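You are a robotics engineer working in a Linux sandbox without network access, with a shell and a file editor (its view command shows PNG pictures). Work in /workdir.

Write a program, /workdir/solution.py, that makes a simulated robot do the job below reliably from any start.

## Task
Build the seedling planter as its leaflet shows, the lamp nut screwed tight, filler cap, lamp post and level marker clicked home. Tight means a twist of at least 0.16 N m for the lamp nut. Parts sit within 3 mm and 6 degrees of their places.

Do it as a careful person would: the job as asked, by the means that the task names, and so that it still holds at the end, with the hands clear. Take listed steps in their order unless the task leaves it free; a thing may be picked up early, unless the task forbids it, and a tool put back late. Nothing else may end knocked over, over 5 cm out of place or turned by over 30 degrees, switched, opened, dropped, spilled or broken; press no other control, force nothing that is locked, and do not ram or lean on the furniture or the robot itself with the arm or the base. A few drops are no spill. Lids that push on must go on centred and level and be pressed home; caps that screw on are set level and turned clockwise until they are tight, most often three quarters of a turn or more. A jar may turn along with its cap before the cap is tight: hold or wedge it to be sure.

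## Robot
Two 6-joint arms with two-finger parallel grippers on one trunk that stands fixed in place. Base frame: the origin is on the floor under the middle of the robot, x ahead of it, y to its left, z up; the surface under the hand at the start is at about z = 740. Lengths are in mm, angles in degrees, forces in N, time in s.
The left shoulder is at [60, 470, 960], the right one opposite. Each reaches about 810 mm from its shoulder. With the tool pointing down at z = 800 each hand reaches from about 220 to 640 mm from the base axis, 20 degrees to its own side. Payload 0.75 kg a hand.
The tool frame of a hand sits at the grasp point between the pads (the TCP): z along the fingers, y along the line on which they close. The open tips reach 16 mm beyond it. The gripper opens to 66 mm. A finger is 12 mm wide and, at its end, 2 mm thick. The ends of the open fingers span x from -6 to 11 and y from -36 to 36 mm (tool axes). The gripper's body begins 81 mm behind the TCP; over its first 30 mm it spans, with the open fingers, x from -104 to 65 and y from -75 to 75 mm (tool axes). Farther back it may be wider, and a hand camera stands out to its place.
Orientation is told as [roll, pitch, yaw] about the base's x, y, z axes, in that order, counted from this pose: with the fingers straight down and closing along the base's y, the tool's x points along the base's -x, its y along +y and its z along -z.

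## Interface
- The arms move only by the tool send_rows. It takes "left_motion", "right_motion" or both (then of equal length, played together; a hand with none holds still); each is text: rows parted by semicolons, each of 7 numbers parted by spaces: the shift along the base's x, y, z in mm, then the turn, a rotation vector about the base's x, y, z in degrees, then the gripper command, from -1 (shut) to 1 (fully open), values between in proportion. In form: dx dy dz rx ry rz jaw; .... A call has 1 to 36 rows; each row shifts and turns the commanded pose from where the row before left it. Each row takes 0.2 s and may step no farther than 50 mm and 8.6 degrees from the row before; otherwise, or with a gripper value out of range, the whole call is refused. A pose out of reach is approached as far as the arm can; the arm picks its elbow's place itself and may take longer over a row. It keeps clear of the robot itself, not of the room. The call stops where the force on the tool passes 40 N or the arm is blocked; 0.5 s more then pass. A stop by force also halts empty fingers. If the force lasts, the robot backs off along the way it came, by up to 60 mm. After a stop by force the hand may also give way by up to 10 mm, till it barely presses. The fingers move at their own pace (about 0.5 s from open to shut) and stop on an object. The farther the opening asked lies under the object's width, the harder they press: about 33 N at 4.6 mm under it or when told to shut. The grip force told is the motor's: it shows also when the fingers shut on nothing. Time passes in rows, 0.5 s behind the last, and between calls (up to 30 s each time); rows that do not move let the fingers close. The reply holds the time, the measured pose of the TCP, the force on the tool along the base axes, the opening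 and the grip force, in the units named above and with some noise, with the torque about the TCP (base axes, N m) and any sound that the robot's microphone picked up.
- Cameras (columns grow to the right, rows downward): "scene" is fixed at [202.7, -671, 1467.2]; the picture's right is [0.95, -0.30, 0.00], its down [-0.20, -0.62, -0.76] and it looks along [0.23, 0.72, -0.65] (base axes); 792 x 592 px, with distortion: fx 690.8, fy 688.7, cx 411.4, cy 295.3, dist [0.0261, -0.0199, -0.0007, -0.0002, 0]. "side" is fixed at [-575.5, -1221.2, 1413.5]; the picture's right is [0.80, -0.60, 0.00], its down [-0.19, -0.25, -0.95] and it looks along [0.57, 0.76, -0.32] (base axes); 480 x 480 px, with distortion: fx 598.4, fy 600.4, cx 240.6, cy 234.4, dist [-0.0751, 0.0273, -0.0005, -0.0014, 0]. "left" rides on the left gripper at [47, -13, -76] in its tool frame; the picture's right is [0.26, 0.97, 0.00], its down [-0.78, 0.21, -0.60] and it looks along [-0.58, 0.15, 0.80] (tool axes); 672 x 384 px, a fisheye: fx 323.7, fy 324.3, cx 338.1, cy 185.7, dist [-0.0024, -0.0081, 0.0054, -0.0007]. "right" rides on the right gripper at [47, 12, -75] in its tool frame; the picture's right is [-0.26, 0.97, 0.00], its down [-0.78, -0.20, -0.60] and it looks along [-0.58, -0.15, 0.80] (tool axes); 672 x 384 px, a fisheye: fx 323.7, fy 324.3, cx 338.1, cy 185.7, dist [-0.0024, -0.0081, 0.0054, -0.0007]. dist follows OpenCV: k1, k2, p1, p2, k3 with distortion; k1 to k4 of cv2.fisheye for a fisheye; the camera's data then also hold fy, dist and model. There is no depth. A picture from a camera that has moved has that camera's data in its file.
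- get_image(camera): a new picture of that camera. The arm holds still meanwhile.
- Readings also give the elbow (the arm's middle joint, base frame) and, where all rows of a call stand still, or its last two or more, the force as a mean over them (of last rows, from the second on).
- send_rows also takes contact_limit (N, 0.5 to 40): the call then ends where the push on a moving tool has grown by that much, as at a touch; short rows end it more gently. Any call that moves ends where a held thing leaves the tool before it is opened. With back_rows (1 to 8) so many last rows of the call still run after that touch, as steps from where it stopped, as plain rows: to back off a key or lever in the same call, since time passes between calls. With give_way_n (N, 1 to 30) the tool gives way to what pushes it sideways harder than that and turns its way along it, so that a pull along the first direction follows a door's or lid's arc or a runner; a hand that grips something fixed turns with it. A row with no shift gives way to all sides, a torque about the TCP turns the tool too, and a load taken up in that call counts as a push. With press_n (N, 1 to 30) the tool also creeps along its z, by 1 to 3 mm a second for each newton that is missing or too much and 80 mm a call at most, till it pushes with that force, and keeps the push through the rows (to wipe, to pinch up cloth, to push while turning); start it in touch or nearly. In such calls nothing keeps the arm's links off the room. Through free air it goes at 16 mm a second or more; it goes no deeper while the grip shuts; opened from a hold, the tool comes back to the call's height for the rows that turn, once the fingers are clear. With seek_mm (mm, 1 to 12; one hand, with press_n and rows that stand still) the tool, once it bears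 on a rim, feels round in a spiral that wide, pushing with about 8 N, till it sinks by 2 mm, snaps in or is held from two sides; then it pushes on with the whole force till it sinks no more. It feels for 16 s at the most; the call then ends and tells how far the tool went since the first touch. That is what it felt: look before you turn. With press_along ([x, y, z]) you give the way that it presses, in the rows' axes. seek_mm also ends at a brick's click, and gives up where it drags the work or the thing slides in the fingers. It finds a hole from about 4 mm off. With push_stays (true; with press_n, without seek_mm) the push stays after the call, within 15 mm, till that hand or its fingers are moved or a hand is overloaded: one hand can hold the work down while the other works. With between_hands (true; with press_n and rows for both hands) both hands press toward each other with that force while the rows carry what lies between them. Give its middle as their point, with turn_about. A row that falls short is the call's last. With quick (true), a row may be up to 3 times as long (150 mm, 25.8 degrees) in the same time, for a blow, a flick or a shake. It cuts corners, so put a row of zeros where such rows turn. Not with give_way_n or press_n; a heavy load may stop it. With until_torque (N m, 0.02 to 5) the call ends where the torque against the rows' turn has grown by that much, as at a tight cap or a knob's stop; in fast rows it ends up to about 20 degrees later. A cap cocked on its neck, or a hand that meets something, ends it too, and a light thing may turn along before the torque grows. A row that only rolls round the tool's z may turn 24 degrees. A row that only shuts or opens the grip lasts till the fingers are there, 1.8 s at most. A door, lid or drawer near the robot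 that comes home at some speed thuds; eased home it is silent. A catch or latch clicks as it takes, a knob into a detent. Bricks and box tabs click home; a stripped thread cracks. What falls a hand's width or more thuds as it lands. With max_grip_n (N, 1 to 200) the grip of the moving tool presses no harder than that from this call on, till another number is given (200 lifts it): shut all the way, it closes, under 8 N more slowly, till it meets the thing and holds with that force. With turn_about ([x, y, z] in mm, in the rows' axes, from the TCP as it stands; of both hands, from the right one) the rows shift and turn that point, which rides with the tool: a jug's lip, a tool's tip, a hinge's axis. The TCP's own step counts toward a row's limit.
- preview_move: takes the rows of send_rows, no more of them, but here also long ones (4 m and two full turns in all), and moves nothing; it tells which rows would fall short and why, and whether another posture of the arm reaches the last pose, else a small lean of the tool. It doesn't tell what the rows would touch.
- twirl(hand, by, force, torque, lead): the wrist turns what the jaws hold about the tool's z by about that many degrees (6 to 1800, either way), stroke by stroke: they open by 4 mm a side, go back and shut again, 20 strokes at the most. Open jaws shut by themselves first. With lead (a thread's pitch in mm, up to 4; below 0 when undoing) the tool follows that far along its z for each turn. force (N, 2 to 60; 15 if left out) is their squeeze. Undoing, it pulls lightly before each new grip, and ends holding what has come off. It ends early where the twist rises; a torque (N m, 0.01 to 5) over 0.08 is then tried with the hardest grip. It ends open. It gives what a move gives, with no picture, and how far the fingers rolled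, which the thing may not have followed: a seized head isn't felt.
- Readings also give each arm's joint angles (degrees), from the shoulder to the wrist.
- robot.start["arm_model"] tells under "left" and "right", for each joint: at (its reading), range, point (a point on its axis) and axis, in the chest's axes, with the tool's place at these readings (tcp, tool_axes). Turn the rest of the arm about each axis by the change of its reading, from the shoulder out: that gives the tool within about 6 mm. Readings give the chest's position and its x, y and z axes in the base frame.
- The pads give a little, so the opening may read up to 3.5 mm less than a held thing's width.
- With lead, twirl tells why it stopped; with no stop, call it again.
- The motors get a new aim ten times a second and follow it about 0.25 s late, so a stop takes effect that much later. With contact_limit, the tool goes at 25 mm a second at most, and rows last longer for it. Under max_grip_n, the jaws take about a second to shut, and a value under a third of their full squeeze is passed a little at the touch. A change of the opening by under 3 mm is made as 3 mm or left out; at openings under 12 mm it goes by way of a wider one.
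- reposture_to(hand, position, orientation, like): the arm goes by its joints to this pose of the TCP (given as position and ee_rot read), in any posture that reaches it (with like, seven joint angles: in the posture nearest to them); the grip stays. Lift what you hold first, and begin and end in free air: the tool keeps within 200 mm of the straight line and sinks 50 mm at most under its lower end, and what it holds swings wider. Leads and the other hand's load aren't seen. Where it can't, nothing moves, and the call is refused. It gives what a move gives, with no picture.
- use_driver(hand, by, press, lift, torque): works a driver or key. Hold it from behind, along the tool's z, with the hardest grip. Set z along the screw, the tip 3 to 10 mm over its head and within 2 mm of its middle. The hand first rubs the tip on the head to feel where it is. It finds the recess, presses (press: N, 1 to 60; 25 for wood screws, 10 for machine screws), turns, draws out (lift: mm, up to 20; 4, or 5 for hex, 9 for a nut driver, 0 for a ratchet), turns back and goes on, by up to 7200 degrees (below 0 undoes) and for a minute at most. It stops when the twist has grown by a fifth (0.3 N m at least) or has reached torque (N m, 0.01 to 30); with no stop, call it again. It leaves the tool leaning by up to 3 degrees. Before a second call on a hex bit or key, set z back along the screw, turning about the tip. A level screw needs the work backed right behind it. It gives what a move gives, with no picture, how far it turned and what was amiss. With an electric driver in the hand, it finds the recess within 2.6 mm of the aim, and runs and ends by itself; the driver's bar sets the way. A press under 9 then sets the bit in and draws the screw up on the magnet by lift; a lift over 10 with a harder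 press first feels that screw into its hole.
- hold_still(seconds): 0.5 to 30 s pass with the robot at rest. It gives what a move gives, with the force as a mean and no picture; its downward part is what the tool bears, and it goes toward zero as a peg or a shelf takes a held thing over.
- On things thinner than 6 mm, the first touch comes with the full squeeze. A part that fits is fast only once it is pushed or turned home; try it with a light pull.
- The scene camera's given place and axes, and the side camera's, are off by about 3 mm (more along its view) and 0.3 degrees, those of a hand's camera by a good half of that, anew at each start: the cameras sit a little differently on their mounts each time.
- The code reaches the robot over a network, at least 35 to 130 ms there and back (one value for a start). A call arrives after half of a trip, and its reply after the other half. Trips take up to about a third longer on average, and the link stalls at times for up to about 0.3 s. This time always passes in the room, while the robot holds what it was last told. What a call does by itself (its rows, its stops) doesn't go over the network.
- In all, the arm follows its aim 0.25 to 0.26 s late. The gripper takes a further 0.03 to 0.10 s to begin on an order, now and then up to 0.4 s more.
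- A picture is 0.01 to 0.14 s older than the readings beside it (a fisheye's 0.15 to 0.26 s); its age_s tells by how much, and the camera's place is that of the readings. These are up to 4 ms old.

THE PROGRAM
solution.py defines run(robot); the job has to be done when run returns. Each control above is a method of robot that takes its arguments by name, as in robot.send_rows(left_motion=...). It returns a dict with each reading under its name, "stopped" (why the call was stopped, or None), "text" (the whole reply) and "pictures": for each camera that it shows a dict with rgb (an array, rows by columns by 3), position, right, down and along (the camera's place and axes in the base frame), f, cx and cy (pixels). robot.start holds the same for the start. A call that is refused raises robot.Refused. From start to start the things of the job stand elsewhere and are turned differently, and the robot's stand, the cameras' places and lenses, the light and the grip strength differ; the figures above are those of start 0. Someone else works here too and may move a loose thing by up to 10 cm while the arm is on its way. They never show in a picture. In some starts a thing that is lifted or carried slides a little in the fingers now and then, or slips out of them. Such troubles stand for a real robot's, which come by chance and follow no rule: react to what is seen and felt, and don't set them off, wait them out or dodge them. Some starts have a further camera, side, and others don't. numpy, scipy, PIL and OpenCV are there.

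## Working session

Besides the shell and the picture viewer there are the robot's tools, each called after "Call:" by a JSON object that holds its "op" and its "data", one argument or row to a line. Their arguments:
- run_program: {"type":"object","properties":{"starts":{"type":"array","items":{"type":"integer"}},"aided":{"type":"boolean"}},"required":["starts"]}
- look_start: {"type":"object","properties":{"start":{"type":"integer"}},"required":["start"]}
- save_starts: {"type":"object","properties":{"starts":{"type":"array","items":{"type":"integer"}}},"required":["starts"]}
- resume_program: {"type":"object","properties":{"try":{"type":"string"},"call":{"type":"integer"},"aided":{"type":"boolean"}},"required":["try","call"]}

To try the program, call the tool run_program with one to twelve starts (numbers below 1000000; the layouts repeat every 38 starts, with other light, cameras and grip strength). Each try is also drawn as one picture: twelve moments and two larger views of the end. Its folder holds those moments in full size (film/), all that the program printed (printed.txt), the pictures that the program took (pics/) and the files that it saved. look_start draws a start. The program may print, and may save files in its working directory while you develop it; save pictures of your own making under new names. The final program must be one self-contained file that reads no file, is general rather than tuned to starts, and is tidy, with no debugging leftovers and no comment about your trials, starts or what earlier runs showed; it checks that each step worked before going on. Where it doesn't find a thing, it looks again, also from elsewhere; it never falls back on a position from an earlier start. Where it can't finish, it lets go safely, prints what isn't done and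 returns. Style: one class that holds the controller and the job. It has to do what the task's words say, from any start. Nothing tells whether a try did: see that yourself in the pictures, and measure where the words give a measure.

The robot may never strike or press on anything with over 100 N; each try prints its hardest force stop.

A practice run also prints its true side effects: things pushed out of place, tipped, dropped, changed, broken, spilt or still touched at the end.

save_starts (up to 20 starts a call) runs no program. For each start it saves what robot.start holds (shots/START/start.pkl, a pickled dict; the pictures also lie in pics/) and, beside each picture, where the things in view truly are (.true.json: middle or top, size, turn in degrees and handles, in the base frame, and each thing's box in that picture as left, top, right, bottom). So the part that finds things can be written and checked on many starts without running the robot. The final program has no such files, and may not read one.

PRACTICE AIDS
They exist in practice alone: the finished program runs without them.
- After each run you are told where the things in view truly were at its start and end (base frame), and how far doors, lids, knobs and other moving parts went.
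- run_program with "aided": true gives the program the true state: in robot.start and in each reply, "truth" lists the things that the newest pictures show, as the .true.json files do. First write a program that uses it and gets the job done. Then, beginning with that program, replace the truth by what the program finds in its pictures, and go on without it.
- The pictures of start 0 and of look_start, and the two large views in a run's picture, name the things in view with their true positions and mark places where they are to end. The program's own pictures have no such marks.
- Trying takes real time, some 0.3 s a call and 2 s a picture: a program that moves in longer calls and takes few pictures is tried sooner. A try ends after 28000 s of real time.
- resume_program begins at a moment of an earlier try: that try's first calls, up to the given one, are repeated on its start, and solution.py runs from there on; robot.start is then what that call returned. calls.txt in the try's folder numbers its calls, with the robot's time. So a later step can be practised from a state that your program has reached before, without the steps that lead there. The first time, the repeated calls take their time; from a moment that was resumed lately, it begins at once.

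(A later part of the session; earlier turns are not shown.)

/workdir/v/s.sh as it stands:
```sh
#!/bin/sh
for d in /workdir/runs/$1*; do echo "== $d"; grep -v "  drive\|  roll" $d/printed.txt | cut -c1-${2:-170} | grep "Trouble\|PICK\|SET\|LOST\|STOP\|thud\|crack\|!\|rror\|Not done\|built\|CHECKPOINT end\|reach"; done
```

Call:
{"op": "run_program", "data": {
  "starts": [41,68,58,66],
  "aided": true
}}

```text
start 41: the program ran to its end; ended at 990 s after 566 calls; force stops 0; side effects: none; picture: runs/034_start41/film.png
truly, at the start (base frame, mm): planter trough middle [564.0, 49.0, 771.0], turned -88.0 degrees; water pump middle [443.0, 155.0, 765.0], turned -123.0 degrees; level float middle [413.0, 79.0, 782.0], turned -72.0 degrees; planter deck middle [526.0, 291.0, 757.0], turned 3.0 degrees; net pot middle [397.0, 400.0, 760.0], turned -111.0 degrees; seedling plug middle [339.0, 442.0, 770.0], turned -87.0 degrees; grow dome middle [443.0, -327.0, 760.0], turned -103.0 degrees; net pot middle [516.0, 432.0, 760.0], turned -98.0 degrees; seedling plug middle [419.0, 470.0, 770.0], turned -7.0 degrees; grow dome middle [431.0, -400.0, 760.0], turned -99.0 degrees; net pot middle [602.0, 398.0, 760.0], turned -82.0 degrees; seedling plug middle [594.0, 469.0, 770.0], turned 33.0 degrees; grow dome middle [565.0, -410.0, 760.0], turned -111.0 degrees; net pot middle [784.0, 348.0, 760.0], turned -86.0 degrees; seedling plug middle [532.0, 511.0, 770.0], turned 30.0 degrees; grow dome middle [743.0, -279.0, 760.0], turned -78.0 degrees
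truly, at the end (base frame, mm): planter trough middle [399.0, 6.0, 771.0], turned -179.0 degrees; water pump middle [444.0, -4.0, 771.0], turned -179.0 degrees; level float middle [294.0, -7.0, 788.0], turned -74.0 degrees; planter deck middle [399.0, 24.0, 813.0], turned -179.0 degrees; net pot middle [293.0, 45.0, 794.0], turned -105.0 degrees; seedling plug middle [293.0, 45.0, 806.0], turned -76.0 degrees; grow dome middle [362.0, 44.0, 826.0], turned -102.0 degrees; net pot middle [363.0, 45.0, 794.0], turned -103.0 degrees; seedling plug middle [362.0, 45.0, 806.0], turned -13.0 degrees; grow dome middle [293.0, 45.0, 826.0], turned -98.0 degrees; net pot middle [434.0, 47.0, 794.0], turned -82.0 degrees; seedling plug middle [505.0, 47.0, 806.0], turned 13.0 degrees; grow dome middle [434.0, 47.0, 826.0], turned -112.0 degrees; net pot middle [505.0, 47.0, 794.0], turned 167.0 degrees; seedling plug middle [434.0, 48.0, 806.0], turned 30.0 degrees; grow dome middle [505.0, 47.0, 826.0], turned -17.0 degrees
 -0.1 179.4  -0.1  -0.    0. ]
#555  look r nut[1.00/0.71/56] d=[-0.1 -0.  -0.7  0.1 -0.1 -0. ] head[0.90/0.50/55] d=[ 0.1 -0.1  0.  -0.  -0.  -0.1]
#556  grip 0 gap 29.0 F 33.4
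   #557 send_rows STOP stopped in row 8 (right hand): the torque grew by the amount asked; the commanded pose is now the measured one []
#557    roll to 140 at -29.0 twist -0.12 gap 28.6 z 965.5 stopped in row 8 (right hand): the torque grew by the amount asked; the commanded pose is now the measured one
#558    roll to -21 at -23.0 twist 0.18 gap 28.6 z 965.5 
#559    roll to -15 at -17.1 twist 0.30 gap 28.4 z 965.5 
#560    roll to -9 at -11.8 twist 0.32 gap 28.4 z 965.5 
#561  grip 46 gap 46.3 F 0.0
#562  grip 46 gap 46.3 F 0.1
#563    drive r 5 mv [ -0.    2.5 -13.2  -0.   10.7   0. ] err [ 0.01  0.07  0.55  0.18 -0.13 -0.76] tcp [-1.  -0.2 -3.5] C F[-16.3, -20.5, -8.6] gap 46.3
#564  look r nut[0.94/0.79/53] d=[ 0.7  0.1 -1.4 -0.1  0.1 -0.2] head[0.99/0.64/133] d=[ 0.7  0.2 -0.3 -1.1 -0.5 -0.8]
#564  miss nut [-0.2 -0.  -0.4 -1.3  0.1  0.8]
The planter is built.
#565    drive r 15 mv [-38.8 -65.6  91.9  -0.4 -27.3  19.2] err [-0.18  0.02  0.23  0.41 -0.55 -1.28] tcp [ 0.6  0.8 -1.3] 
#566    drive l 2 mv [-0.1  1.5 -0.1  0.1 -0.4 -0. ] err [ 0.17  0.49 -0.04 -0.09  0.07  0.36] tcp [ 0.2  0.3 -1.8] 
#566 CHECKPOINT end t=990 real 1615
trough(399.5,24.5,739.5 y-179.0 l0.1); deck(399.0,24.5,795.2 y-179.2 l0.1); head(400.8,-54.1,921.3 y-179.8 l1.6); post(400.9,-54.1,765.7 y-179.0 l0.2); pump(445.1,-2.7,745.6 y-178.9 l0.5); pot(293.5,45.2,774.0 y-179.2 l1.0); pot(434.2,46.5,774.0 y-179.2 l1.3); pot(364.0,46.0,774.3 y-179.2 l0.8); pot(504.1,48.1,774.4 y-179.2 l0.8); plug(363.3,45.8,775.5 y-179.2 l0.8); plug(293.0,45.1,775.4 y-179.2 l1.6); plug(503.8,48.5,775.8 y-179.2 l0.4); plug(433.9,46.3,775.6 y-179.2 l1.0); dome(433.8,47.6,806.1 y-179.2 l0.7); dome(363.4,45.5,805.4 y-179.2 l0.8); dome(503.9,48.6,806.0 y-179.2 l2.2); dome(293.3,44.2,805.9 y-179.2 l0.6); float(294.6,-7.8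,745.8 y-179.0 l0.2); cap(504.3,-4.2,806.3 y-179.2 l0.1); nut(401.1,-53.5,943.1 y-179.0 l0.3); marker(294.8,-7.7,821.8 y-179.2 l1.1)
left off [ 0.4   0.24 -0.17 -0.62 -0.81 -0.64] sag [ 0.   -0.   -0.07  0.14  0.2   0.  ] shift [-4.88  1.57  0.41] lag [-0.08 -0.14 -0.1  -0.63 -0.26 -0.3   0.16  1.12  0.41  0.1   0.15  0.12]
right off [-0.86 -0.24  0.43  2.82  0.46  3.98] sag [ 0.    0.   -0.06 -0.06  0.02  0.  ] shift [ 4.41 -2.05  0.12] lag [-0.08 -0.16 -0.06 -0.81 -0.26 -0.3   0.13  1.16  0.24  0.04  0.13  0.15]

start 68: the program ran to its end; ended at 965 s after 555 calls; force stops 0; side effects: none; picture: runs/034_start68/film.png
truly, at the start (base frame, mm): planter trough middle [570.0, 27.0, 771.0], turned -90.0 degrees; water pump middle [366.0, 110.0, 765.0], turned -93.0 degrees; level float middle [435.0, 117.0, 782.0], turned -106.0 degrees; planter deck middle [492.0, 277.0, 757.0], turned -7.0 degrees; net pot middle [436.0, 451.0, 760.0], turned -82.0 degrees; seedling plug middle [341.0, 418.0, 770.0], turned -84.0 degrees; grow dome middle [371.0, -398.0, 760.0], turned -113.0 degrees; net pot middle [521.0, 397.0, 760.0], turned -102.0 degrees; seedling plug middle [503.0, 481.0, 770.0], turned -70.0 degrees; grow dome middle [443.0, -383.0, 760.0], turned -90.0 degrees; net pot middle [603.0, 399.0, 760.0], turned -92.0 degrees; seedling plug middle [571.0, 455.0, 770.0], turned -5.0 degrees; grow dome middle [547.0, -392.0, 760.0], turned -75.0 degrees; net pot middle [782.0, 301.0, 760.0], turned -77.0 degrees; seedling plug middle [734.0, 364.0, 770.0], turned 30.0 degrees; grow dome middle [732.0, -383.0, 760.0], turned -117.0 degrees
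truly, at the end (base frame, mm): planter trough middle [395.0, 7.0, 771.0], turned 179.0 degrees; water pump middle [440.0, -4.0, 771.0], turned -1.0 degrees; level float middle [289.0, -2.0, 788.0], turned -104.0 degrees; planter deck middle [395.0, 25.0, 813.0], turned 179.0 degrees; net pot middle [291.0, 50.0, 794.0], turned -82.0 degrees; seedling plug middle [291.0, 50.0, 806.0], turned -84.0 degrees; grow dome middle [291.0, 51.0, 826.0], turned -114.0 degrees; net pot middle [359.0, 47.0, 794.0], turned -106.0 degrees; seedling plug middle [359.0, 47.0, 806.0], turned -73.0 degrees; grow dome middle [359.0, 48.0, 826.0], turned -107.0 degrees; net pot middle [429.0, 46.0, 794.0], turned -98.0 degrees; seedling plug middle [429.0, 45.0, 806.0], turned -11.0 degrees; grow dome middle [429.0, 45.0, 826.0], turned -122.0 degrees; net pot middle [499.0, 45.0, 794.0], turned -141.0 degrees; seedling plug middle [499.0, 45.0, 806.0], turned 0.0 degrees; grow dome middle [500.0, 45.0, 826.0], turned -118.0 degrees
1 -0. ] head[0.95/0.54/60] d=[-0.5 -0.2  0.1 -0.  -0.  -0. ]
#543    drive r 1 mv [-0.   0.3  0.5  0.1 -0.3  0. ] err [-0.02 -0.34  0.51  0.25 -0.52 -0.07] tcp [-0.5  0.5  0.5] 
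#544  grip 0 gap 29.0 F 32.6
   #546 send_rows STOP stopped in row 9 (right hand): the torque grew by the amount asked; the commanded pose is now the measured one []
#546    roll to 140 at -8.3 twist -0.14 gap 28.4 z 964.7 stopped in row 9 (right hand): the torque grew by the amount asked; the commanded pose is now the measured one
#547    roll to -0 at -1.9 twist 0.18 gap 28.4 z 964.6 
#548    roll to 6 at 4.3 twist 0.30 gap 28.4 z 964.6 
#549    roll to 12 at 10.0 twist 0.31 gap 28.4 z 964.6 
#550  grip 46 gap 46.4 F 0.2
#551  grip 46 gap 46.4 F 0.0
#552    drive r 5 mv [ -0.    1.4 -11.1  -0.    9.7   0. ] err [ 0.02  0.42 -0.15  0.04  0.21 -0.88] tcp [-0.3  0.2 -3.2] C F[-17.5, -22.2, -9.9] gap 46.4
#553  look r nut[0.97/0.88/40] d=[ 0.5  0.4 -1.  -0.   0.2 -0.1] head[0.91/0.67/127] d=[ 0.6  0.5 -0.2 -0.9  0.  -0.3]
#553  miss nut [-0.5 -0.1 -0.8 -1.8  0.1  0.7]
The planter is built.
#554    drive r 14 mv [-40.5 -61.3  84.9  -0.1 -24.4   4.8] err [-0.38  0.09  0.09  0.09 -0.1  -1.21] tcp [ 0.3 -1.2 -0.8] 
#555    drive l 1 mv [-0.3  1.3 -0.5 -0.1 -0.  -0.1] err [ 0.09  0.66  0.11 -0.03  0.04 -0.11] tcp [-0.3  0.4 -3.2] 
#555 CHECKPOINT end t=965 real 1600
trough(391.4,24.8,739.7 y178.9 l0.3); deck(391.5,24.6,795.3 y178.6 l0.1); head(389.1,-53.8,921.6 y178.1 l1.8); post(389.7,-53.5,765.6 y178.8 l0.2); pump(436.0,-4.1,746.0 y178.6 l0.4); pot(287.2,49.6,774.5 y178.6 l1.1); pot(497.3,44.3,774.5 y178.6 l0.7); pot(427.0,45.5,774.5 y178.6 l1.3); pot(356.5,47.1,774.2 y178.6 l1.8); plug(497.3,44.5,775.9 y178.6 l0.8); plug(287.0,48.9,775.6 y178.6 l0.7); plug(426.8,45.3,775.8 y178.6 l0.9); plug(356.9,46.7,775.5 y178.6 l1.1); dome(287.8,49.5,806.0 y178.6 l1.5); dome(356.5,47.9,805.6 y178.6 l1.1); dome(426.4,45.0,806.1 y178.6 l1.3); dome(496.9,44.7,806.1 y178.6 l0.7); float(285.6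,-3.3,745.7 y178.9 l0.4); cap(495.9,-8.0,806.4 y178.6 l0.2); nut(389.6,-53.0,943.1 y178.8 l0.1); marker(285.9,-2.4,821.7 y178.6 l1.3)
left off [-0.05  0.31 -0.13 -0.72 -1.02  1.6 ] sag [ 0.   -0.02 -0.04  0.06 -0.04  0.  ] shift [-5.62  3.1   0.35] lag [-0.08 -0.14 -0.08 -0.65 -0.26 -0.3   0.17  1.    0.48  0.09  0.21  0.15]
right off [ 0.29  0.73 -0.51 -2.25  2.04 -4.46] sag [ 0.   -0.03 -0.05  0.27  0.16  0.  ] shift [-2.04  2.81  0.95] lag [-0.08 -0.15 -0.08 -0.7  -0.3  -0.3   0.17  1.25  0.38  0.11  0.13  0.08]

start 58: the program ran to its end; ended at 1043 s after 599 calls; force stops 0; side effects: none; picture: runs/034_start58/film.png
truly, at the start (base frame, mm): planter trough middle [580.0, 27.0, 771.0], turned -91.0 degrees; water pump middle [436.0, 138.0, 765.0], turned -87.0 degrees; level float middle [374.0, 39.0, 782.0], turned -93.0 degrees; planter deck middle [503.0, 284.0, 757.0], turned 6.0 degrees; net pot middle [422.0, 419.0, 760.0], turned -127.0 degrees; seedling plug middle [313.0, 348.0, 770.0], turned -107.0 degrees; grow dome middle [452.0, -419.0, 760.0], turned -92.0 degrees; net pot middle [507.0, 449.0, 760.0], turned -90.0 degrees; seedling plug middle [530.0, 513.0, 770.0], turned -17.0 degrees; grow dome middle [481.0, -355.0, 760.0], turned -89.0 degrees; net pot middle [600.0, 422.0, 760.0], turned -75.0 degrees; seedling plug middle [594.0, 486.0, 770.0], turned -21.0 degrees; grow dome middle [605.0, -396.0, 760.0], turned -77.0 degrees; net pot middle [687.0, 420.0, 760.0], turned -81.0 degrees; seedling plug middle [709.0, 501.0, 770.0], turned 74.0 degrees; grow dome middle [751.0, -340.0, 760.0], turned -52.0 degrees
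truly, at the end (base frame, mm): planter trough middle [383.0, -9.0, 771.0], turned 178.0 degrees; water pump middle [428.0, -21.0, 771.0], turned -2.0 degrees; level float middle [278.0, -16.0, 788.0], turned -97.0 degrees; planter deck middle [384.0, 9.0, 813.0], turned 178.0 degrees; net pot middle [280.0, 35.0, 794.0], turned -136.0 degrees; seedling plug middle [281.0, 35.0, 806.0], turned -115.0 degrees; grow dome middle [280.0, 35.0, 826.0], turned -94.0 degrees; net pot middle [349.0, 32.0, 794.0], turned -91.0 degrees; seedling plug middle [349.0, 32.0, 806.0], turned -19.0 degrees; grow dome middle [349.0, 32.0, 826.0], turned -91.0 degrees; net pot middle [418.0, 29.0, 794.0], turned -77.0 degrees; seedling plug middle [418.0, 29.0, 806.0], turned 113.0 degrees; grow dome middle [418.0, 29.0, 826.0], turned -77.0 degrees; net pot middle [489.0, 27.0, 794.0], turned -100.0 degrees; seedling plug middle [489.0, 27.0, 806.0], turned 40.0 degrees; grow dome middle [489.0, 28.0, 826.0], turned -10.0 degrees
.9 
#587  miss nut [ -0.2  -0.1 179.4   0.   -0.2   0. ]
#588  look r nut[0.88/0.53/56] d=[-0.3  0.  -0.8 -0.  -0.  -0. ] head[0.93/0.48/58] d=[-0.   0.1  0.  -0.   0.  -0.1]
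#589  grip 0 gap 27.9 F 25.4
   #590 send_rows STOP stopped in row 8 (right hand): the torque grew by the amount asked; the commanded pose is now the measured one []
#590    roll to 140 at -20.1 twist -0.22 gap 27.7 z 963.8 stopped in row 8 (right hand): the torque grew by the amount asked; the commanded pose is now the measured one
#591    roll to -12 at -14.4 twist 0.25 gap 27.5 z 963.8 
#592    roll to -6 at -8.9 twist 0.35 gap 27.5 z 963.8 
#593    roll to -1 at -3.7 twist 0.33 gap 27.3 z 963.5 
#594  grip 46 gap 46.4 F 0.0
#595  grip 46 gap 46.4 F 0.2
#596    drive r 5 mv [-0.   0.5 -9.4 -0.   8.9 -0. ] err [-0.01 -0.23  0.94  0.07 -0.35 -1.23] tcp [-1.2 -1.3 -2.8] C F[-13.2, -17.8, -8.3] gap 46.4
#597  look r nut[0.96/0.88/49] d=[ 0.5  0.4 -1.3 -0.   0.1 -0.1] head[0.93/0.65/135] d=[ 0.4  0.5 -0.  -0.8 -0.2 -0.3]
#597  miss nut [-0.5 -0.1 -0.5 -1.6  0.3  0.4]
The planter is built.
#598    drive r 14 mv [-40.6 -58.4  77.1  -0.1 -19.3  14.6] err [-0.52  0.08  0.44  0.12 -0.48 -1.94] tcp [-0.1 -1.7 -2.6] 
#599    drive l 2 mv [-0.2  1.2 -0.4 -0.   0.3 -0. ] err [ 0.19  0.62  0.18 -0.19 -0.16  0.09] tcp [ 0.   0.1 -3.4] 
#599 CHECKPOINT end t=1043 real 1689
trough(388.7,17.7,739.6 y178.7 l0.2); deck(388.2,17.2,795.4 y178.6 l0.2); head(386.2,-61.1,920.9 y178.1 l1.6); post(387.0,-60.6,765.3 y178.5 l0.1); pump(433.3,-11.5,745.8 y179.1 l0.6); pot(284.7,41.4,774.0 y178.6 l0.7); pot(493.1,37.3,773.9 y178.6 l0.9); pot(424.0,38.7,774.3 y178.6 l0.7); pot(354.5,40.3,774.0 y178.6 l0.3); plug(284.7,41.8,775.5 y178.6 l1.4); plug(424.0,38.2,776.0 y178.6 l0.5); plug(493.7,36.9,775.9 y178.6 l0.5); plug(354.3,40.6,775.6 y178.6 l0.1); dome(422.6,37.9,806.3 y178.6 l1.5); dome(353.5,39.7,805.7 y178.6 l0.7); dome(284.0,41.4,806.0 y178.6 l0.8); dome(493.6,37.2,806.4 y178.6 l0.6); float(283.3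,-10.5,745.4 y178.7 l0.2); cap(492.4,-15.3,806.6 y178.6 l0.1); nut(386.7,-60.4,942.7 y178.5 l0.2); marker(282.6,-9.3,822.1 y178.6 l0.2)
left off [ 0.47  0.39 -0.16  0.44 -1.66  3.89] sag [ 0.   -0.02 -0.02  0.03  0.2   0.  ] shift [-5.79  5.06  1.2 ] lag [-0.08 -0.15 -0.07 -0.93 -0.25 -0.3   0.16  0.96  0.42  0.11  0.13  0.21]
right off [-0.59 -0.2  -0.02  3.5   0.61  0.76] sag [ 0.   -0.01 -0.01  0.25  0.36  0.  ] shift [10.82  1.86 -0.96] lag [-0.08 -0.15 -0.07 -0.47 -0.29 -0.3   0.14  0.94  0.32  0.12  0.17  0.11]

start 66: the program ran to its end; ended at 1112 s after 673 calls; force stops 0; side effects: none; picture: runs/034_start66/film.png
truly, at the start (base frame, mm): planter trough middle [569.0, 41.0, 771.0], turned -91.0 degrees; water pump middle [346.0, 86.0, 765.0], turned -117.0 degrees; level float middle [420.0, 58.0, 782.0], turned -109.0 degrees; planter deck middle [539.0, 279.0, 757.0], turned -5.0 degrees; net pot middle [382.0, 401.0, 760.0], turned -70.0 degrees; seedling plug middle [322.0, 357.0, 770.0], turned -99.0 degrees; grow dome middle [324.0, -352.0, 760.0], turned -98.0 degrees; net pot middle [507.0, 398.0, 760.0], turned -127.0 degrees; seedling plug middle [522.0, 465.0, 770.0], turned -60.0 degrees; grow dome middle [486.0, -409.0, 760.0], turned -85.0 degrees; net pot middle [581.0, 400.0, 760.0], turned -75.0 degrees; seedling plug middle [575.0, 467.0, 770.0], turned 4.0 degrees; grow dome middle [693.0, -242.0, 760.0], turned -90.0 degrees; net pot middle [777.0, 395.0, 760.0], turned -75.0 degrees; seedling plug middle [736.0, 479.0, 770.0], turned 78.0 degrees; grow dome middle [649.0, -382.0, 760.0], turned -87.0 degrees
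truly, at the end (base frame, mm): planter trough middle [400.0, 9.0, 771.0], turned 180.0 degrees; water pump middle [445.0, -1.0, 771.0], turned 0.0 degrees; level float middle [295.0, -2.0, 788.0], turned -108.0 degrees; planter deck middle [399.0, 28.0, 813.0], turned 180.0 degrees; net pot middle [296.0, 51.0, 794.0], turned -76.0 degrees; seedling plug middle [295.0, 51.0, 806.0], turned -106.0 degrees; grow dome middle [296.0, 51.0, 826.0], turned -100.0 degrees; net pot middle [364.0, 49.0, 794.0], turned -131.0 degrees; seedling plug middle [364.0, 50.0, 806.0], turned -61.0 degrees; grow dome middle [364.0, 50.0, 826.0], turned -84.0 degrees; net pot middle [433.0, 51.0, 794.0], turned -75.0 degrees; seedling plug middle [433.0, 51.0, 806.0], turned 5.0 degrees; grow dome middle [505.0, 50.0, 826.0], turned -43.0 degrees; net pot middle [504.0, 50.0, 794.0], turned -134.0 degrees; seedling plug middle [504.0, 50.0, 806.0], turned 35.0 degrees; grow dome middle [434.0, 51.0, 826.0], turned -89.0 degrees
miss nut [ -0.2  -0.1 179.5  -0.   -0.    0. ]
#662  look r nut[0.96/0.64/55] d=[-0.5 -0.1 -1.1 -0.1 -0.2 -0. ] head[0.90/0.57/59] d=[-0.2 -0.1 -0.  -0.  -0.  -0. ]
#663  grip 0 gap 27.4 F 33.0
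   #664 send_rows STOP stopped in row 7 (right hand): the torque grew by the amount asked; the commanded pose is now the measured one []
#664    roll to 140 at -54.1 twist -0.18 gap 27.4 z 964.1 stopped in row 7 (right hand): the torque grew by the amount asked; the commanded pose is now the measured one
#665    roll to -46 at -49.0 twist 0.26 gap 27.4 z 964.2 
#666    roll to -41 at -44.2 twist 0.29 gap 27.4 z 964.1 
#667    roll to -36 at -39.5 twist 0.42 gap 27.4 z 963.7 
#668  grip 46 gap 46.4 F 0.0
#669  grip 46 gap 46.4 F 0.2
#670    drive r 5 mv [ -0.    2.2 -12.6  -0.   10.4   0.1] err [-0.01  0.28  0.14  0.23 -0.13 -1.72] tcp [-0.3  0.7 -3.2] C F[-4.2, -3.4, 0.6] gap 46.4
#671  look r nut[1.00/0.90/43] d=[ 0.2  0.5 -0.9 -0.1  0.2 -0.1] head[0.97/0.90/81] d=[-0.   0.5  0.1 -1.   0.1 -0.6]
#671  miss nut [-0.6  0.  -0.5 -1.5 -0.2  0.4]
The planter is built.
#672    drive r 16 mv [-38.1 -61.7  87.8  -0.8 -26.9  52. ] err [-0.03 -0.42  1.01  0.33 -0.83 -2.22] tcp [-2.3  0.5 -3.3] 
#673    drive l 2 mv [-0.1  1.7 -0.  -0.  -0.5 -0. ] err [-0.04  0.29  0.04 -0.12  0.2  -0.1 ] tcp [-0.8 -0.4 -1.4] 
#673 CHECKPOINT end t=1112 real 1865
trough(392.8,16.3,740.1 y179.3 l0.3); deck(392.3,16.7,797.0 y179.2 l0.5); head(391.9,-62.6,921.3 y178.9 l1.3); post(391.8,-61.8,765.6 y179.3 l0.3); pump(437.3,-12.2,746.2 y179.4 l0.3); pot(427.3,37.7,776.1 y179.1 l1.5); pot(357.7,39.9,776.4 y179.2 l0.5); pot(497.1,37.4,775.9 y179.2 l0.9); pot(287.5,40.6,776.7 y179.2 l0.7); plug(287.0,40.3,778.2 y179.2 l0.7); plug(356.9,39.0,777.6 y179.2 l1.2); plug(426.8,38.4,777.3 y179.2 l0.5); plug(497.5,37.9,776.8 y179.2 l1.1); dome(497.8,37.8,807.2 y179.2 l0.9); dome(427.0,38.8,807.3 y179.2 l0.7); dome(357.7,39.1,807.9 y179.2 l0.6); dome(288.8,40.6,808.4 y179.2 l0.4); float(287.8,-12.5,745.8 y179.3 l0.2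); cap(496.7,-15.0,807.1 y179.2 l0.5); nut(392.5,-62.2,943.1 y179.3 l0.4); marker(287.0,-11.3,824.2 y179.2 l0.7)
left off [ 0.15  0.46 -0.45 -2.82  2.87 -1.68] sag [ 0.   -0.04 -0.04  0.05  0.19  0.  ] shift [ 6.51 -3.34  0.24] lag [-0.08 -0.14 -0.1  -0.67 -0.31 -0.3   0.12  1.19  0.3   0.06  0.18  0.14]
right off [ 0.39  0.62 -0.41 -4.2   0.44 -0.35] sag [ 0.   -0.01  0.07  0.2  -0.01  0.  ] shift [-12.94  -2.46   1.12] lag [-0.08 -0.17 -0.04 -0.55 -0.24 -0.3   0.1   1.22  0.27  0.05  0.17  0.16]
```

```bash
cd /workdir && v/s.sh 034 | grep -v "^#[0-9]* PICK\|torque grew" | cut -c1-220 | head -80
```

```text
== /workdir/runs/034_start41
#36 SET DOWN pump (262.0,160.0,740.0 y-122.7 l0.0)
#52 SET DOWN float (302.0,220.0,740.0 y-0.0 l0.0)
#67 SET DOWN cap (262.0,-100.0,740.0 y-90.0 l0.0)
#82 SET DOWN marker (302.0,-160.0,740.0 y-0.0 l0.0)
#417 SET DOWN post (262.0,-300.0,735.0 y-90.5 l0.0)
#493  look r nut[] d=[ 0.3  0.2 -0.1  0.  -0.  -0. ] !post[] d=[0.3 0.2 0.1 0.  0.  0. ] head[0.88/0.83/76] d=[ 0.4  0.2  0.1  0.  -0.   0. ]
#497  look r nut[] d=[-0.1  0.  -0.1 -0.   0.  -0. ] !post[] d=[-0.   0.1  0.1  0.   0.   0. ] head[0.85/0.46/52] d=[-0.   0.1  0.2  0.   0.   0. ]
#501  look r nut[1.00/0.93/49] d=[ 0.1 -0.9  0.2  1.4  0.2 -0. ] !post[] d=[-0.1  0.1  0.   0.1 -0.  -0. ] head[0.76/0.72/54] d=[-0.1 -0.1  0.1  0.   0.  -0. ]
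The planter is built.
#566 CHECKPOINT end t=990 real 1615
== /workdir/runs/034_start58
#38 SET DOWN pump (262.0,160.0,740.0 y93.2 l0.0)
#53 SET DOWN float (262.0,-100.0,740.0 y0.0 l0.0)
#66 SET DOWN cap (262.0,-180.0,740.0 y-135.0 l0.0)
#79 SET DOWN marker (322.0,-140.0,740.0 y-0.0 l0.0)
#345  look l !plug[0.11/0.03/47] d=[-0.   0.3  0.   0.  -0.  -0. ] deck[0.93/0.86/55] d=[-0.   0.2  0.   0.  -0.  -0. ]
#347  look l !plug[0.20/0.01/45] d=[ 0.1  0.  -0.  -0.  -0.   0.1] deck[1.00/0.91/58] d=[ 0.1  0.1 -0.  -0.  -0.   0.1]
Trouble: the plug does not sit in its place.
#351  look l !plug[] d=[0. 0. 0. 0. 0. 0.]
#474  look r post[] d=[ 0.1 -0.5 -0.1 -0.1 -0.   0. ] !trough[0.40/0.32/90] d=[-0.2  0.1  0.   0.  -0.  -0.1] deck[1.00/0.99/70] d=[-0.2  0.1  0.   0.  -0.  -0.1]
#520  look r nut[] d=[ 0.1 -0.4  0.1 -0.1 -0.  -0. ] !post[] d=[ 0.4 -0.7 -0.1  0.  -0.  -0. ] head[0.99/0.95/101] d=[ 0.3 -0.7 -0.1 -0.1 -0.1  0. ]
#525  look r nut[0.75/0.70/28] d=[-0.4  0.5 -0.8  0.3  0.4  0. ] !post[] d=[ 0.1  0.   0.  -0.  -0.  -0. ] head[0.79/0.49/66] d=[ 0.   0.1  0.1 -0.  -0.1  0. ]
#529  look r nut[1.00/0.97/51] d=[-0.4 -0.2  0.3  0.6  0.5 -0. ] !post[] d=[ 0.2 -0.1  0.   0.  -0.  -0. ] head[0.96/0.88/90] d=[ 0.2 -0.2 -0.   0.  -0.1 -0. ]
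The planter is built.
#599 CHECKPOINT end t=1043 real 1689
== /workdir/runs/034_start66
#36 SET DOWN pump (262.0,160.0,740.0 y62.0 l0.0)
#49 SET DOWN float (262.0,-100.0,740.0 y0.0 l0.0)
#63 SET DOWN cap (342.0,180.0,740.0 y-0.0 l0.0)
#77 SET DOWN marker (322.0,-140.0,740.0 y-0.0 l0.0)
#185  look l deck[1.00/1.00/64] d=[-0.1  0.1  0.6 -0.4 -0.3 -0.5] !trough[0.42/0.41/60] d=[-0. -0.  0. -0. -0. -0.]
Trouble: the post does not go in.
#521 SET DOWN post (262.0,-100.0,735.0 y30.0 l0.0)
#528  look r !post[0.28/0.37/105] d=[0. 0. 0. 0. 0. 0.]
Trouble: the post is not where it was.
#590  look r nut[] d=[-0.2  0.2 -0.1  0.1 -0.  -0. ] !post[] d=[-0.2  0.1 -0.   0.  -0.   0.1] head[0.91/0.84/74] d=[-0.3 -0.1 -0.1 -0.  -0.1  0.1]
#594  look r nut[] d=[ 0.  -0.1 -0.2  0.  -0.   0. ] !post[] d=[ 0.  -0.1  0.   0.  -0.  -0. ] head[0.86/0.64/55] d=[-0.  -0.2  0.   0.   0.1 -0. ]
#598  look r nut[1.00/0.92/50] d=[-0.4 -0.4  0.1  1.3 -0.1  0. ] !post[] d=[-0.1  0.1 -0.   0.  -0.   0. ] head[0.87/0.77/60] d=[-0.2 -0.  -0.1 -0.  -0.   0. ]
The planter is built.
#673 CHECKPOINT end t=1112 real 1865
== /workdir/runs/034_start68
#37 SET DOWN pump (262.0,160.0,740.0 y87.5 l0.0)
#50 SET DOWN float (342.0,180.0,740.0 y-0.0 l0.0)
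#63 SET DOWN cap (262.0,-100.0,740.0 y-15.0 l0.0)
#76 SET DOWN marker (322.0,-140.0,740.0 y-0.0 l0.0)
#260 SET DOWN pot (262.0,300.0,740.0 y-150.0 l0.0)
#477  look r nut[] d=[-0.1 -0.2  0.1 -0.  -0.  -0.1] !post[] d=[-0.2 -0.5 -0.   0.  -0.   0.1] head[0.81/0.67/70] d=[-0.3 -0.6 -0.1 -0.  -0.1  0.2]
#480  look r nut[] d=[ 0.2  0.1  0.1  0.  -0.1  0. ] !post[] d=[ 0.3 -0.1 -0.   0.  -0.  -0. ] head[0.82/0.38/49] d=[ 0.2 -0.1 -0.   0.  -0.  -0. ]
#484  look r nut[0.57/0.91/54] d=[-1.4 -0.7 -0.3  0.2 -0.1  0. ] !post[] d=[-0.3 -0.1 -0.1  0.  -0.   0. ] head[0.78/0.65/65] d=[-2.2 -2.   4.3  1.  -0.1  0.1]
The planter is built.
#555 CHECKPOINT end t=965 real 1600
```

View /workdir/runs/034_start66/film.png

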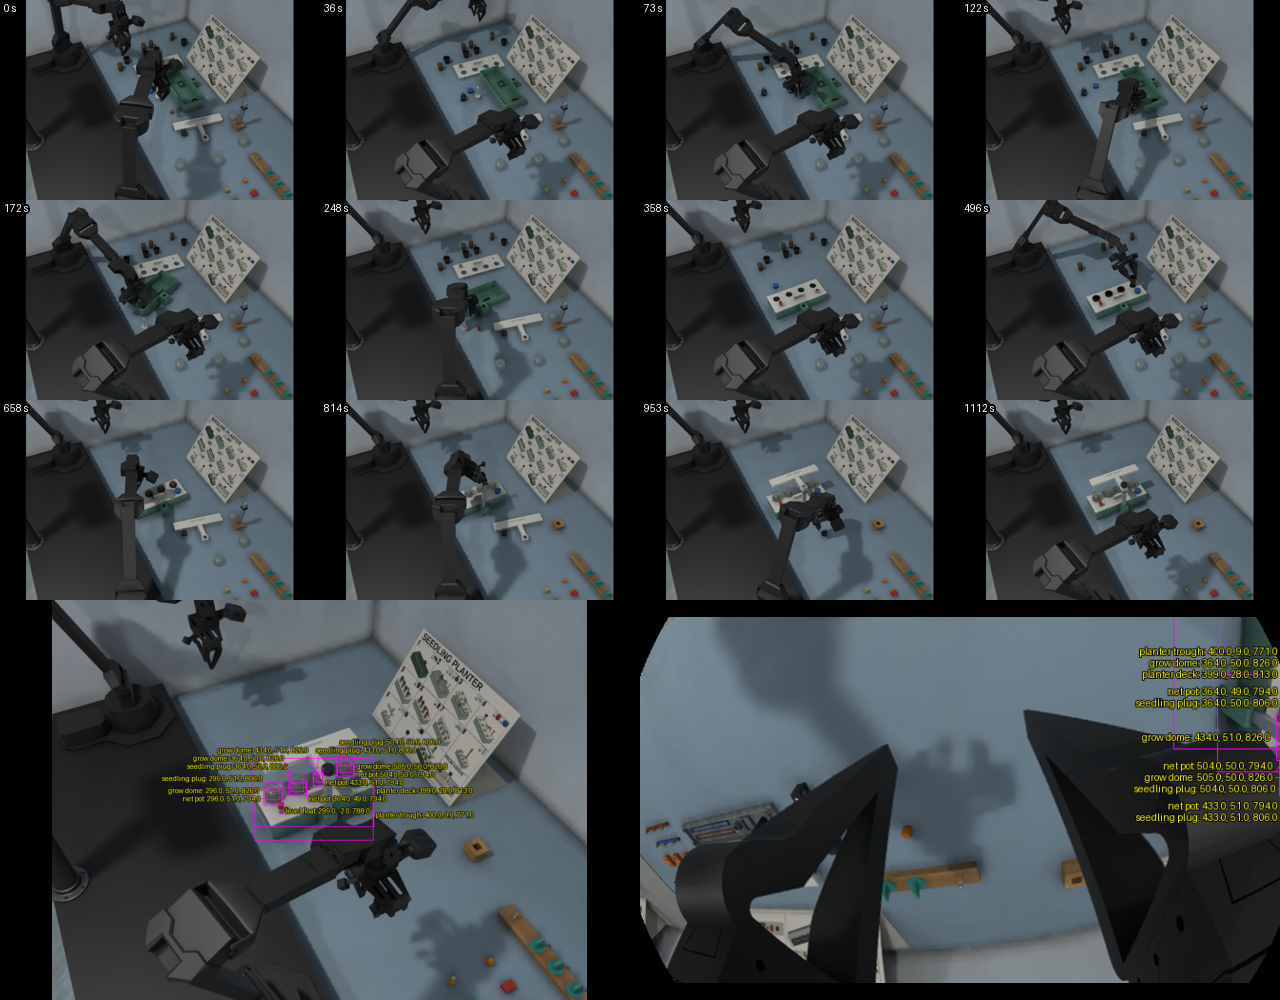

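```bash
cd /workdir && awk '/^#33[0-9] |^#34[0-9] |^#35[0-9] |^#36[0-3] |Trouble: the plug/' runs/034_start58/printed.txt | cut -c1-230
```

```text
#330    drive l 1 mv [ 0.  -0.3  0.6  0.  -0.4  0. ] err [ 0.11  0.12  0.25 -0.03 -0.13  0.14] tcp [-1.4  0.8 -2.3] 
#331  grip 0 gap 26.0 F 25.4
#332    drive l 3 mv [ 0.  -2.  -0.7  0.   2.7 -0. ] err [ 0.01  0.38 -0.63  0.01  0.25  0.09] tcp [ 1.5  0.2 -0.5] C F[-2.8, -0.2, -8.3] gap 26.0
#333  look l plug[0.80/0.88/66] d=[-0.8  0.4 -0.   1.5  0.4 -0. ]
#334    drive l 19 mv [-52.    1.1 -15.8  -0.7  13.2 -50.4] err [ 0.02 -0.32 -0.12 -0.02 -0.19  0.32] tcp [ 1.1 -1.1  3.8] 
#335  look l plug[0.82/0.65/69] d=[-0.4 28.9 12.2 39.6  0.8  0.4] deck[0.98/0.81/66] d=[ 0.2  0.1  0.  -0.  -0.   0.1]
#336    drive l 14 mv [ 10.2 -13.6  40.  -49.7 -41.   44.3] err [ 0.03  0.23 -0.2   0.45  0.4  -0.19] tcp [-0.5  0.7 -1.8] 
#337    drive l 1 mv [-0.  -0.2  0.2 -0.5 -0.4  0.2] err [ 0.06  0.19  0.05 -0.63  0.25  0.47] tcp [-1.  -0.3 -1.2] 
#338    drive l 1 mv [-0.1 -0.2 -0.1  0.6 -0.2 -0.5] err [ 0.05  0.03 -0.3  -0.38  0.01  0.33] tcp [ 1.5 -1.3  2. ] 
#339    drive l 1 mv [-0.1 -0.   0.3  0.4 -0.  -0.3] err [ 0.01 -0.02  0.01 -0.01 -0.1   0.06] tcp [ 0.4 -0.   0.2] 
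#340    drive l 4 mv [-0.   1.3  0.4 -0.8 -0.7  1.4] err [-0.01 -0.47  0.09 -0.56  0.03  0.25] tcp [ 0.1 -1.3  4.8] C F[-7.1, 8.7, 8.2] gap 25.8
#341  look l plug[0.78/0.62/72] d=[-0.7 -0.1  0.3 -1.1  0.2 -0. ] deck[0.98/0.90/57] d=[-0.5  0.2 -0.   0.  -0.   0. ]
#341  miss plug [-2.4  0.2 34.5 -1.2  0.3 -0.1]
#342    drive l 4 mv [-0.3  3.5 -0.6 -0.8 -2.2  2. ] err [ 0.17 -0.78 -0.44 -1.05  0.52  0.64] tcp [ 2.7 -3.3 11.6] C F[-6.5, 7.8, 10.7] gap 25.8
#342  miss plug [ 3.2 -4.3 16.8 -1.4 -0.5 -0. ]
#343  grip 38 gap 37.8 F 0.0
#344    drive l 5 mv [ 1.9 -6.5  2.7  8.3  3.9 -6.6] err [ 0.06  0.31  0.04 -0.15 -0.09  0.42] tcp [ 0.1  0.5 -2.9] C F[9.9, -8.8, -5.9] gap 37.8
#345  look l !plug[0.11/0.03/47] d=[-0.   0.3  0.   0.  -0.  -0. ] deck[0.93/0.86/55] d=[-0.   0.2  0.   0.  -0.  -0. ]
#345  miss plug [0. 0. 0. 0. 0. 0.]
#346    drive l 13 mv [-14.6  14.8 -40.4  45.   40.7   3.4] err [ 0.11  0.12  0.29  0.02 -0.31 -0.07] tcp [ 0.7  0.9 -2.7] 
#347  look l !plug[0.20/0.01/45] d=[ 0.1  0.  -0.  -0.  -0.   0.1] deck[1.00/0.91/58] d=[ 0.1  0.1 -0.  -0.  -0.   0.1]
#347  miss plug [0. 0. 0. 0. 0. 0.]
Trouble: the plug does not sit in its place.
#348    drive l 3 mv [-0.9 -0.3 -2.2  0.   2.5 -0.8] err [ 0.21 -0.02  0.56 -0.05 -0.45  0.44] tcp [ 1.1  1.6 -2.7] 
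#349  look l pot[0.67/0.53/43] d=[ 0.5 -0.4 -0.1  0.3  0.   0. ] deck[1.00/0.84/59] d=[ 0.3  0.   0.  -0.   0.   0. ]
#349  miss pot [-0.1 -0.3  0.3 -0.6 -0.2  0. ]
#350    drive l 4 mv [-2.6 -0.  -4.4  0.   4.4 -2.8] err [ 0.08 -0.04 -0.43  0.01  0.34  0.44] tcp [0.9 0.2 2.6] 
#351  look l !plug[] d=[0. 0. 0. 0. 0. 0.]
#352    drive l 17 mv [  8.  -16.3  20.8   0.1  -4.4 107.7] err [-0.01  0.26 -0.18  0.12 -0.11  0.15] tcp [ 1.  -0.6 -1.4] 
#353  look l plug[0.75/0.65/81] d=[ -6.1  57.1   3.6  55.7  57.1 -75.3] +plug(429,-19)[0.75/0.65/81]
#353 PICK plug (428.7,-18.7,810.1 y90.2 l73.0) left cost 2.8 tilt 35 [-42.  41. -11. -40.  44.  70.]
#354    drive l 10 mv [  6.7   3.1  17.7 -33.1 -37.5  55.5] err [-0.01  0.18 -0.21  0.29  0.54  0.02] tcp [-0.9  0.6 -1.2] 
#355  look l plug[0.56/0.57/90] d=[-4.4  1.6  7.5 -0.2 -1.1  0. ]
#356    drive l 3 mv [-0.9  2.1 -0.6 -1.7 -2.5  0.6] err [ 0.13  0.07 -0.04 -0.07  0.07  0.56] tcp [ 0.8  0.7 -0.5] 
#357    drive l 4 mv [-0.7  2.5 -0.8 -2.4 -2.2  1.4] err [ 0.11  0.    0.01 -0.27  0.    0.42] tcp [0.6 0.3 0.2] 
#358    drive l 1 mv [-0.2  0.4 -0.2 -0.1 -0.3 -0.1] err [-0.15 -0.    0.09  0.15 -0.09 -0.07] tcp [-1.1 -0.4 -0.6] 
#359    drive l 1 mv [ 0.1  0.  -0.1 -0.1  0.1  0.1] err [-0.09  0.03 -0.02  0.07 -0.09 -0.07] tcp [-0.3 -0.5 -0.2] 
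#360  grip 0 gap 26.7 F 25.1
#361    drive l 5 mv [ 0.  -4.  -2.1  3.5  5.  -5. ] err [ 0.12 -0.05  0.28 -0.53 -0.48  0.38] tcp [ 1.   0.  -0.1] C F[1.1, -2.8, -7.0] gap 26.7
#362  look l plug[0.93/0.82/70] d=[-1.9  0.4 -1.4 -0.3  0.5  0.2]
#363    drive l 25 mv [   5.3    9.8  -15.4   -6.    25.5 -149.5] err [ 0.12  0.23 -0.56 -0.29  0.46  0.16] tcp [ 0.8 -0.5  1.4] 
```

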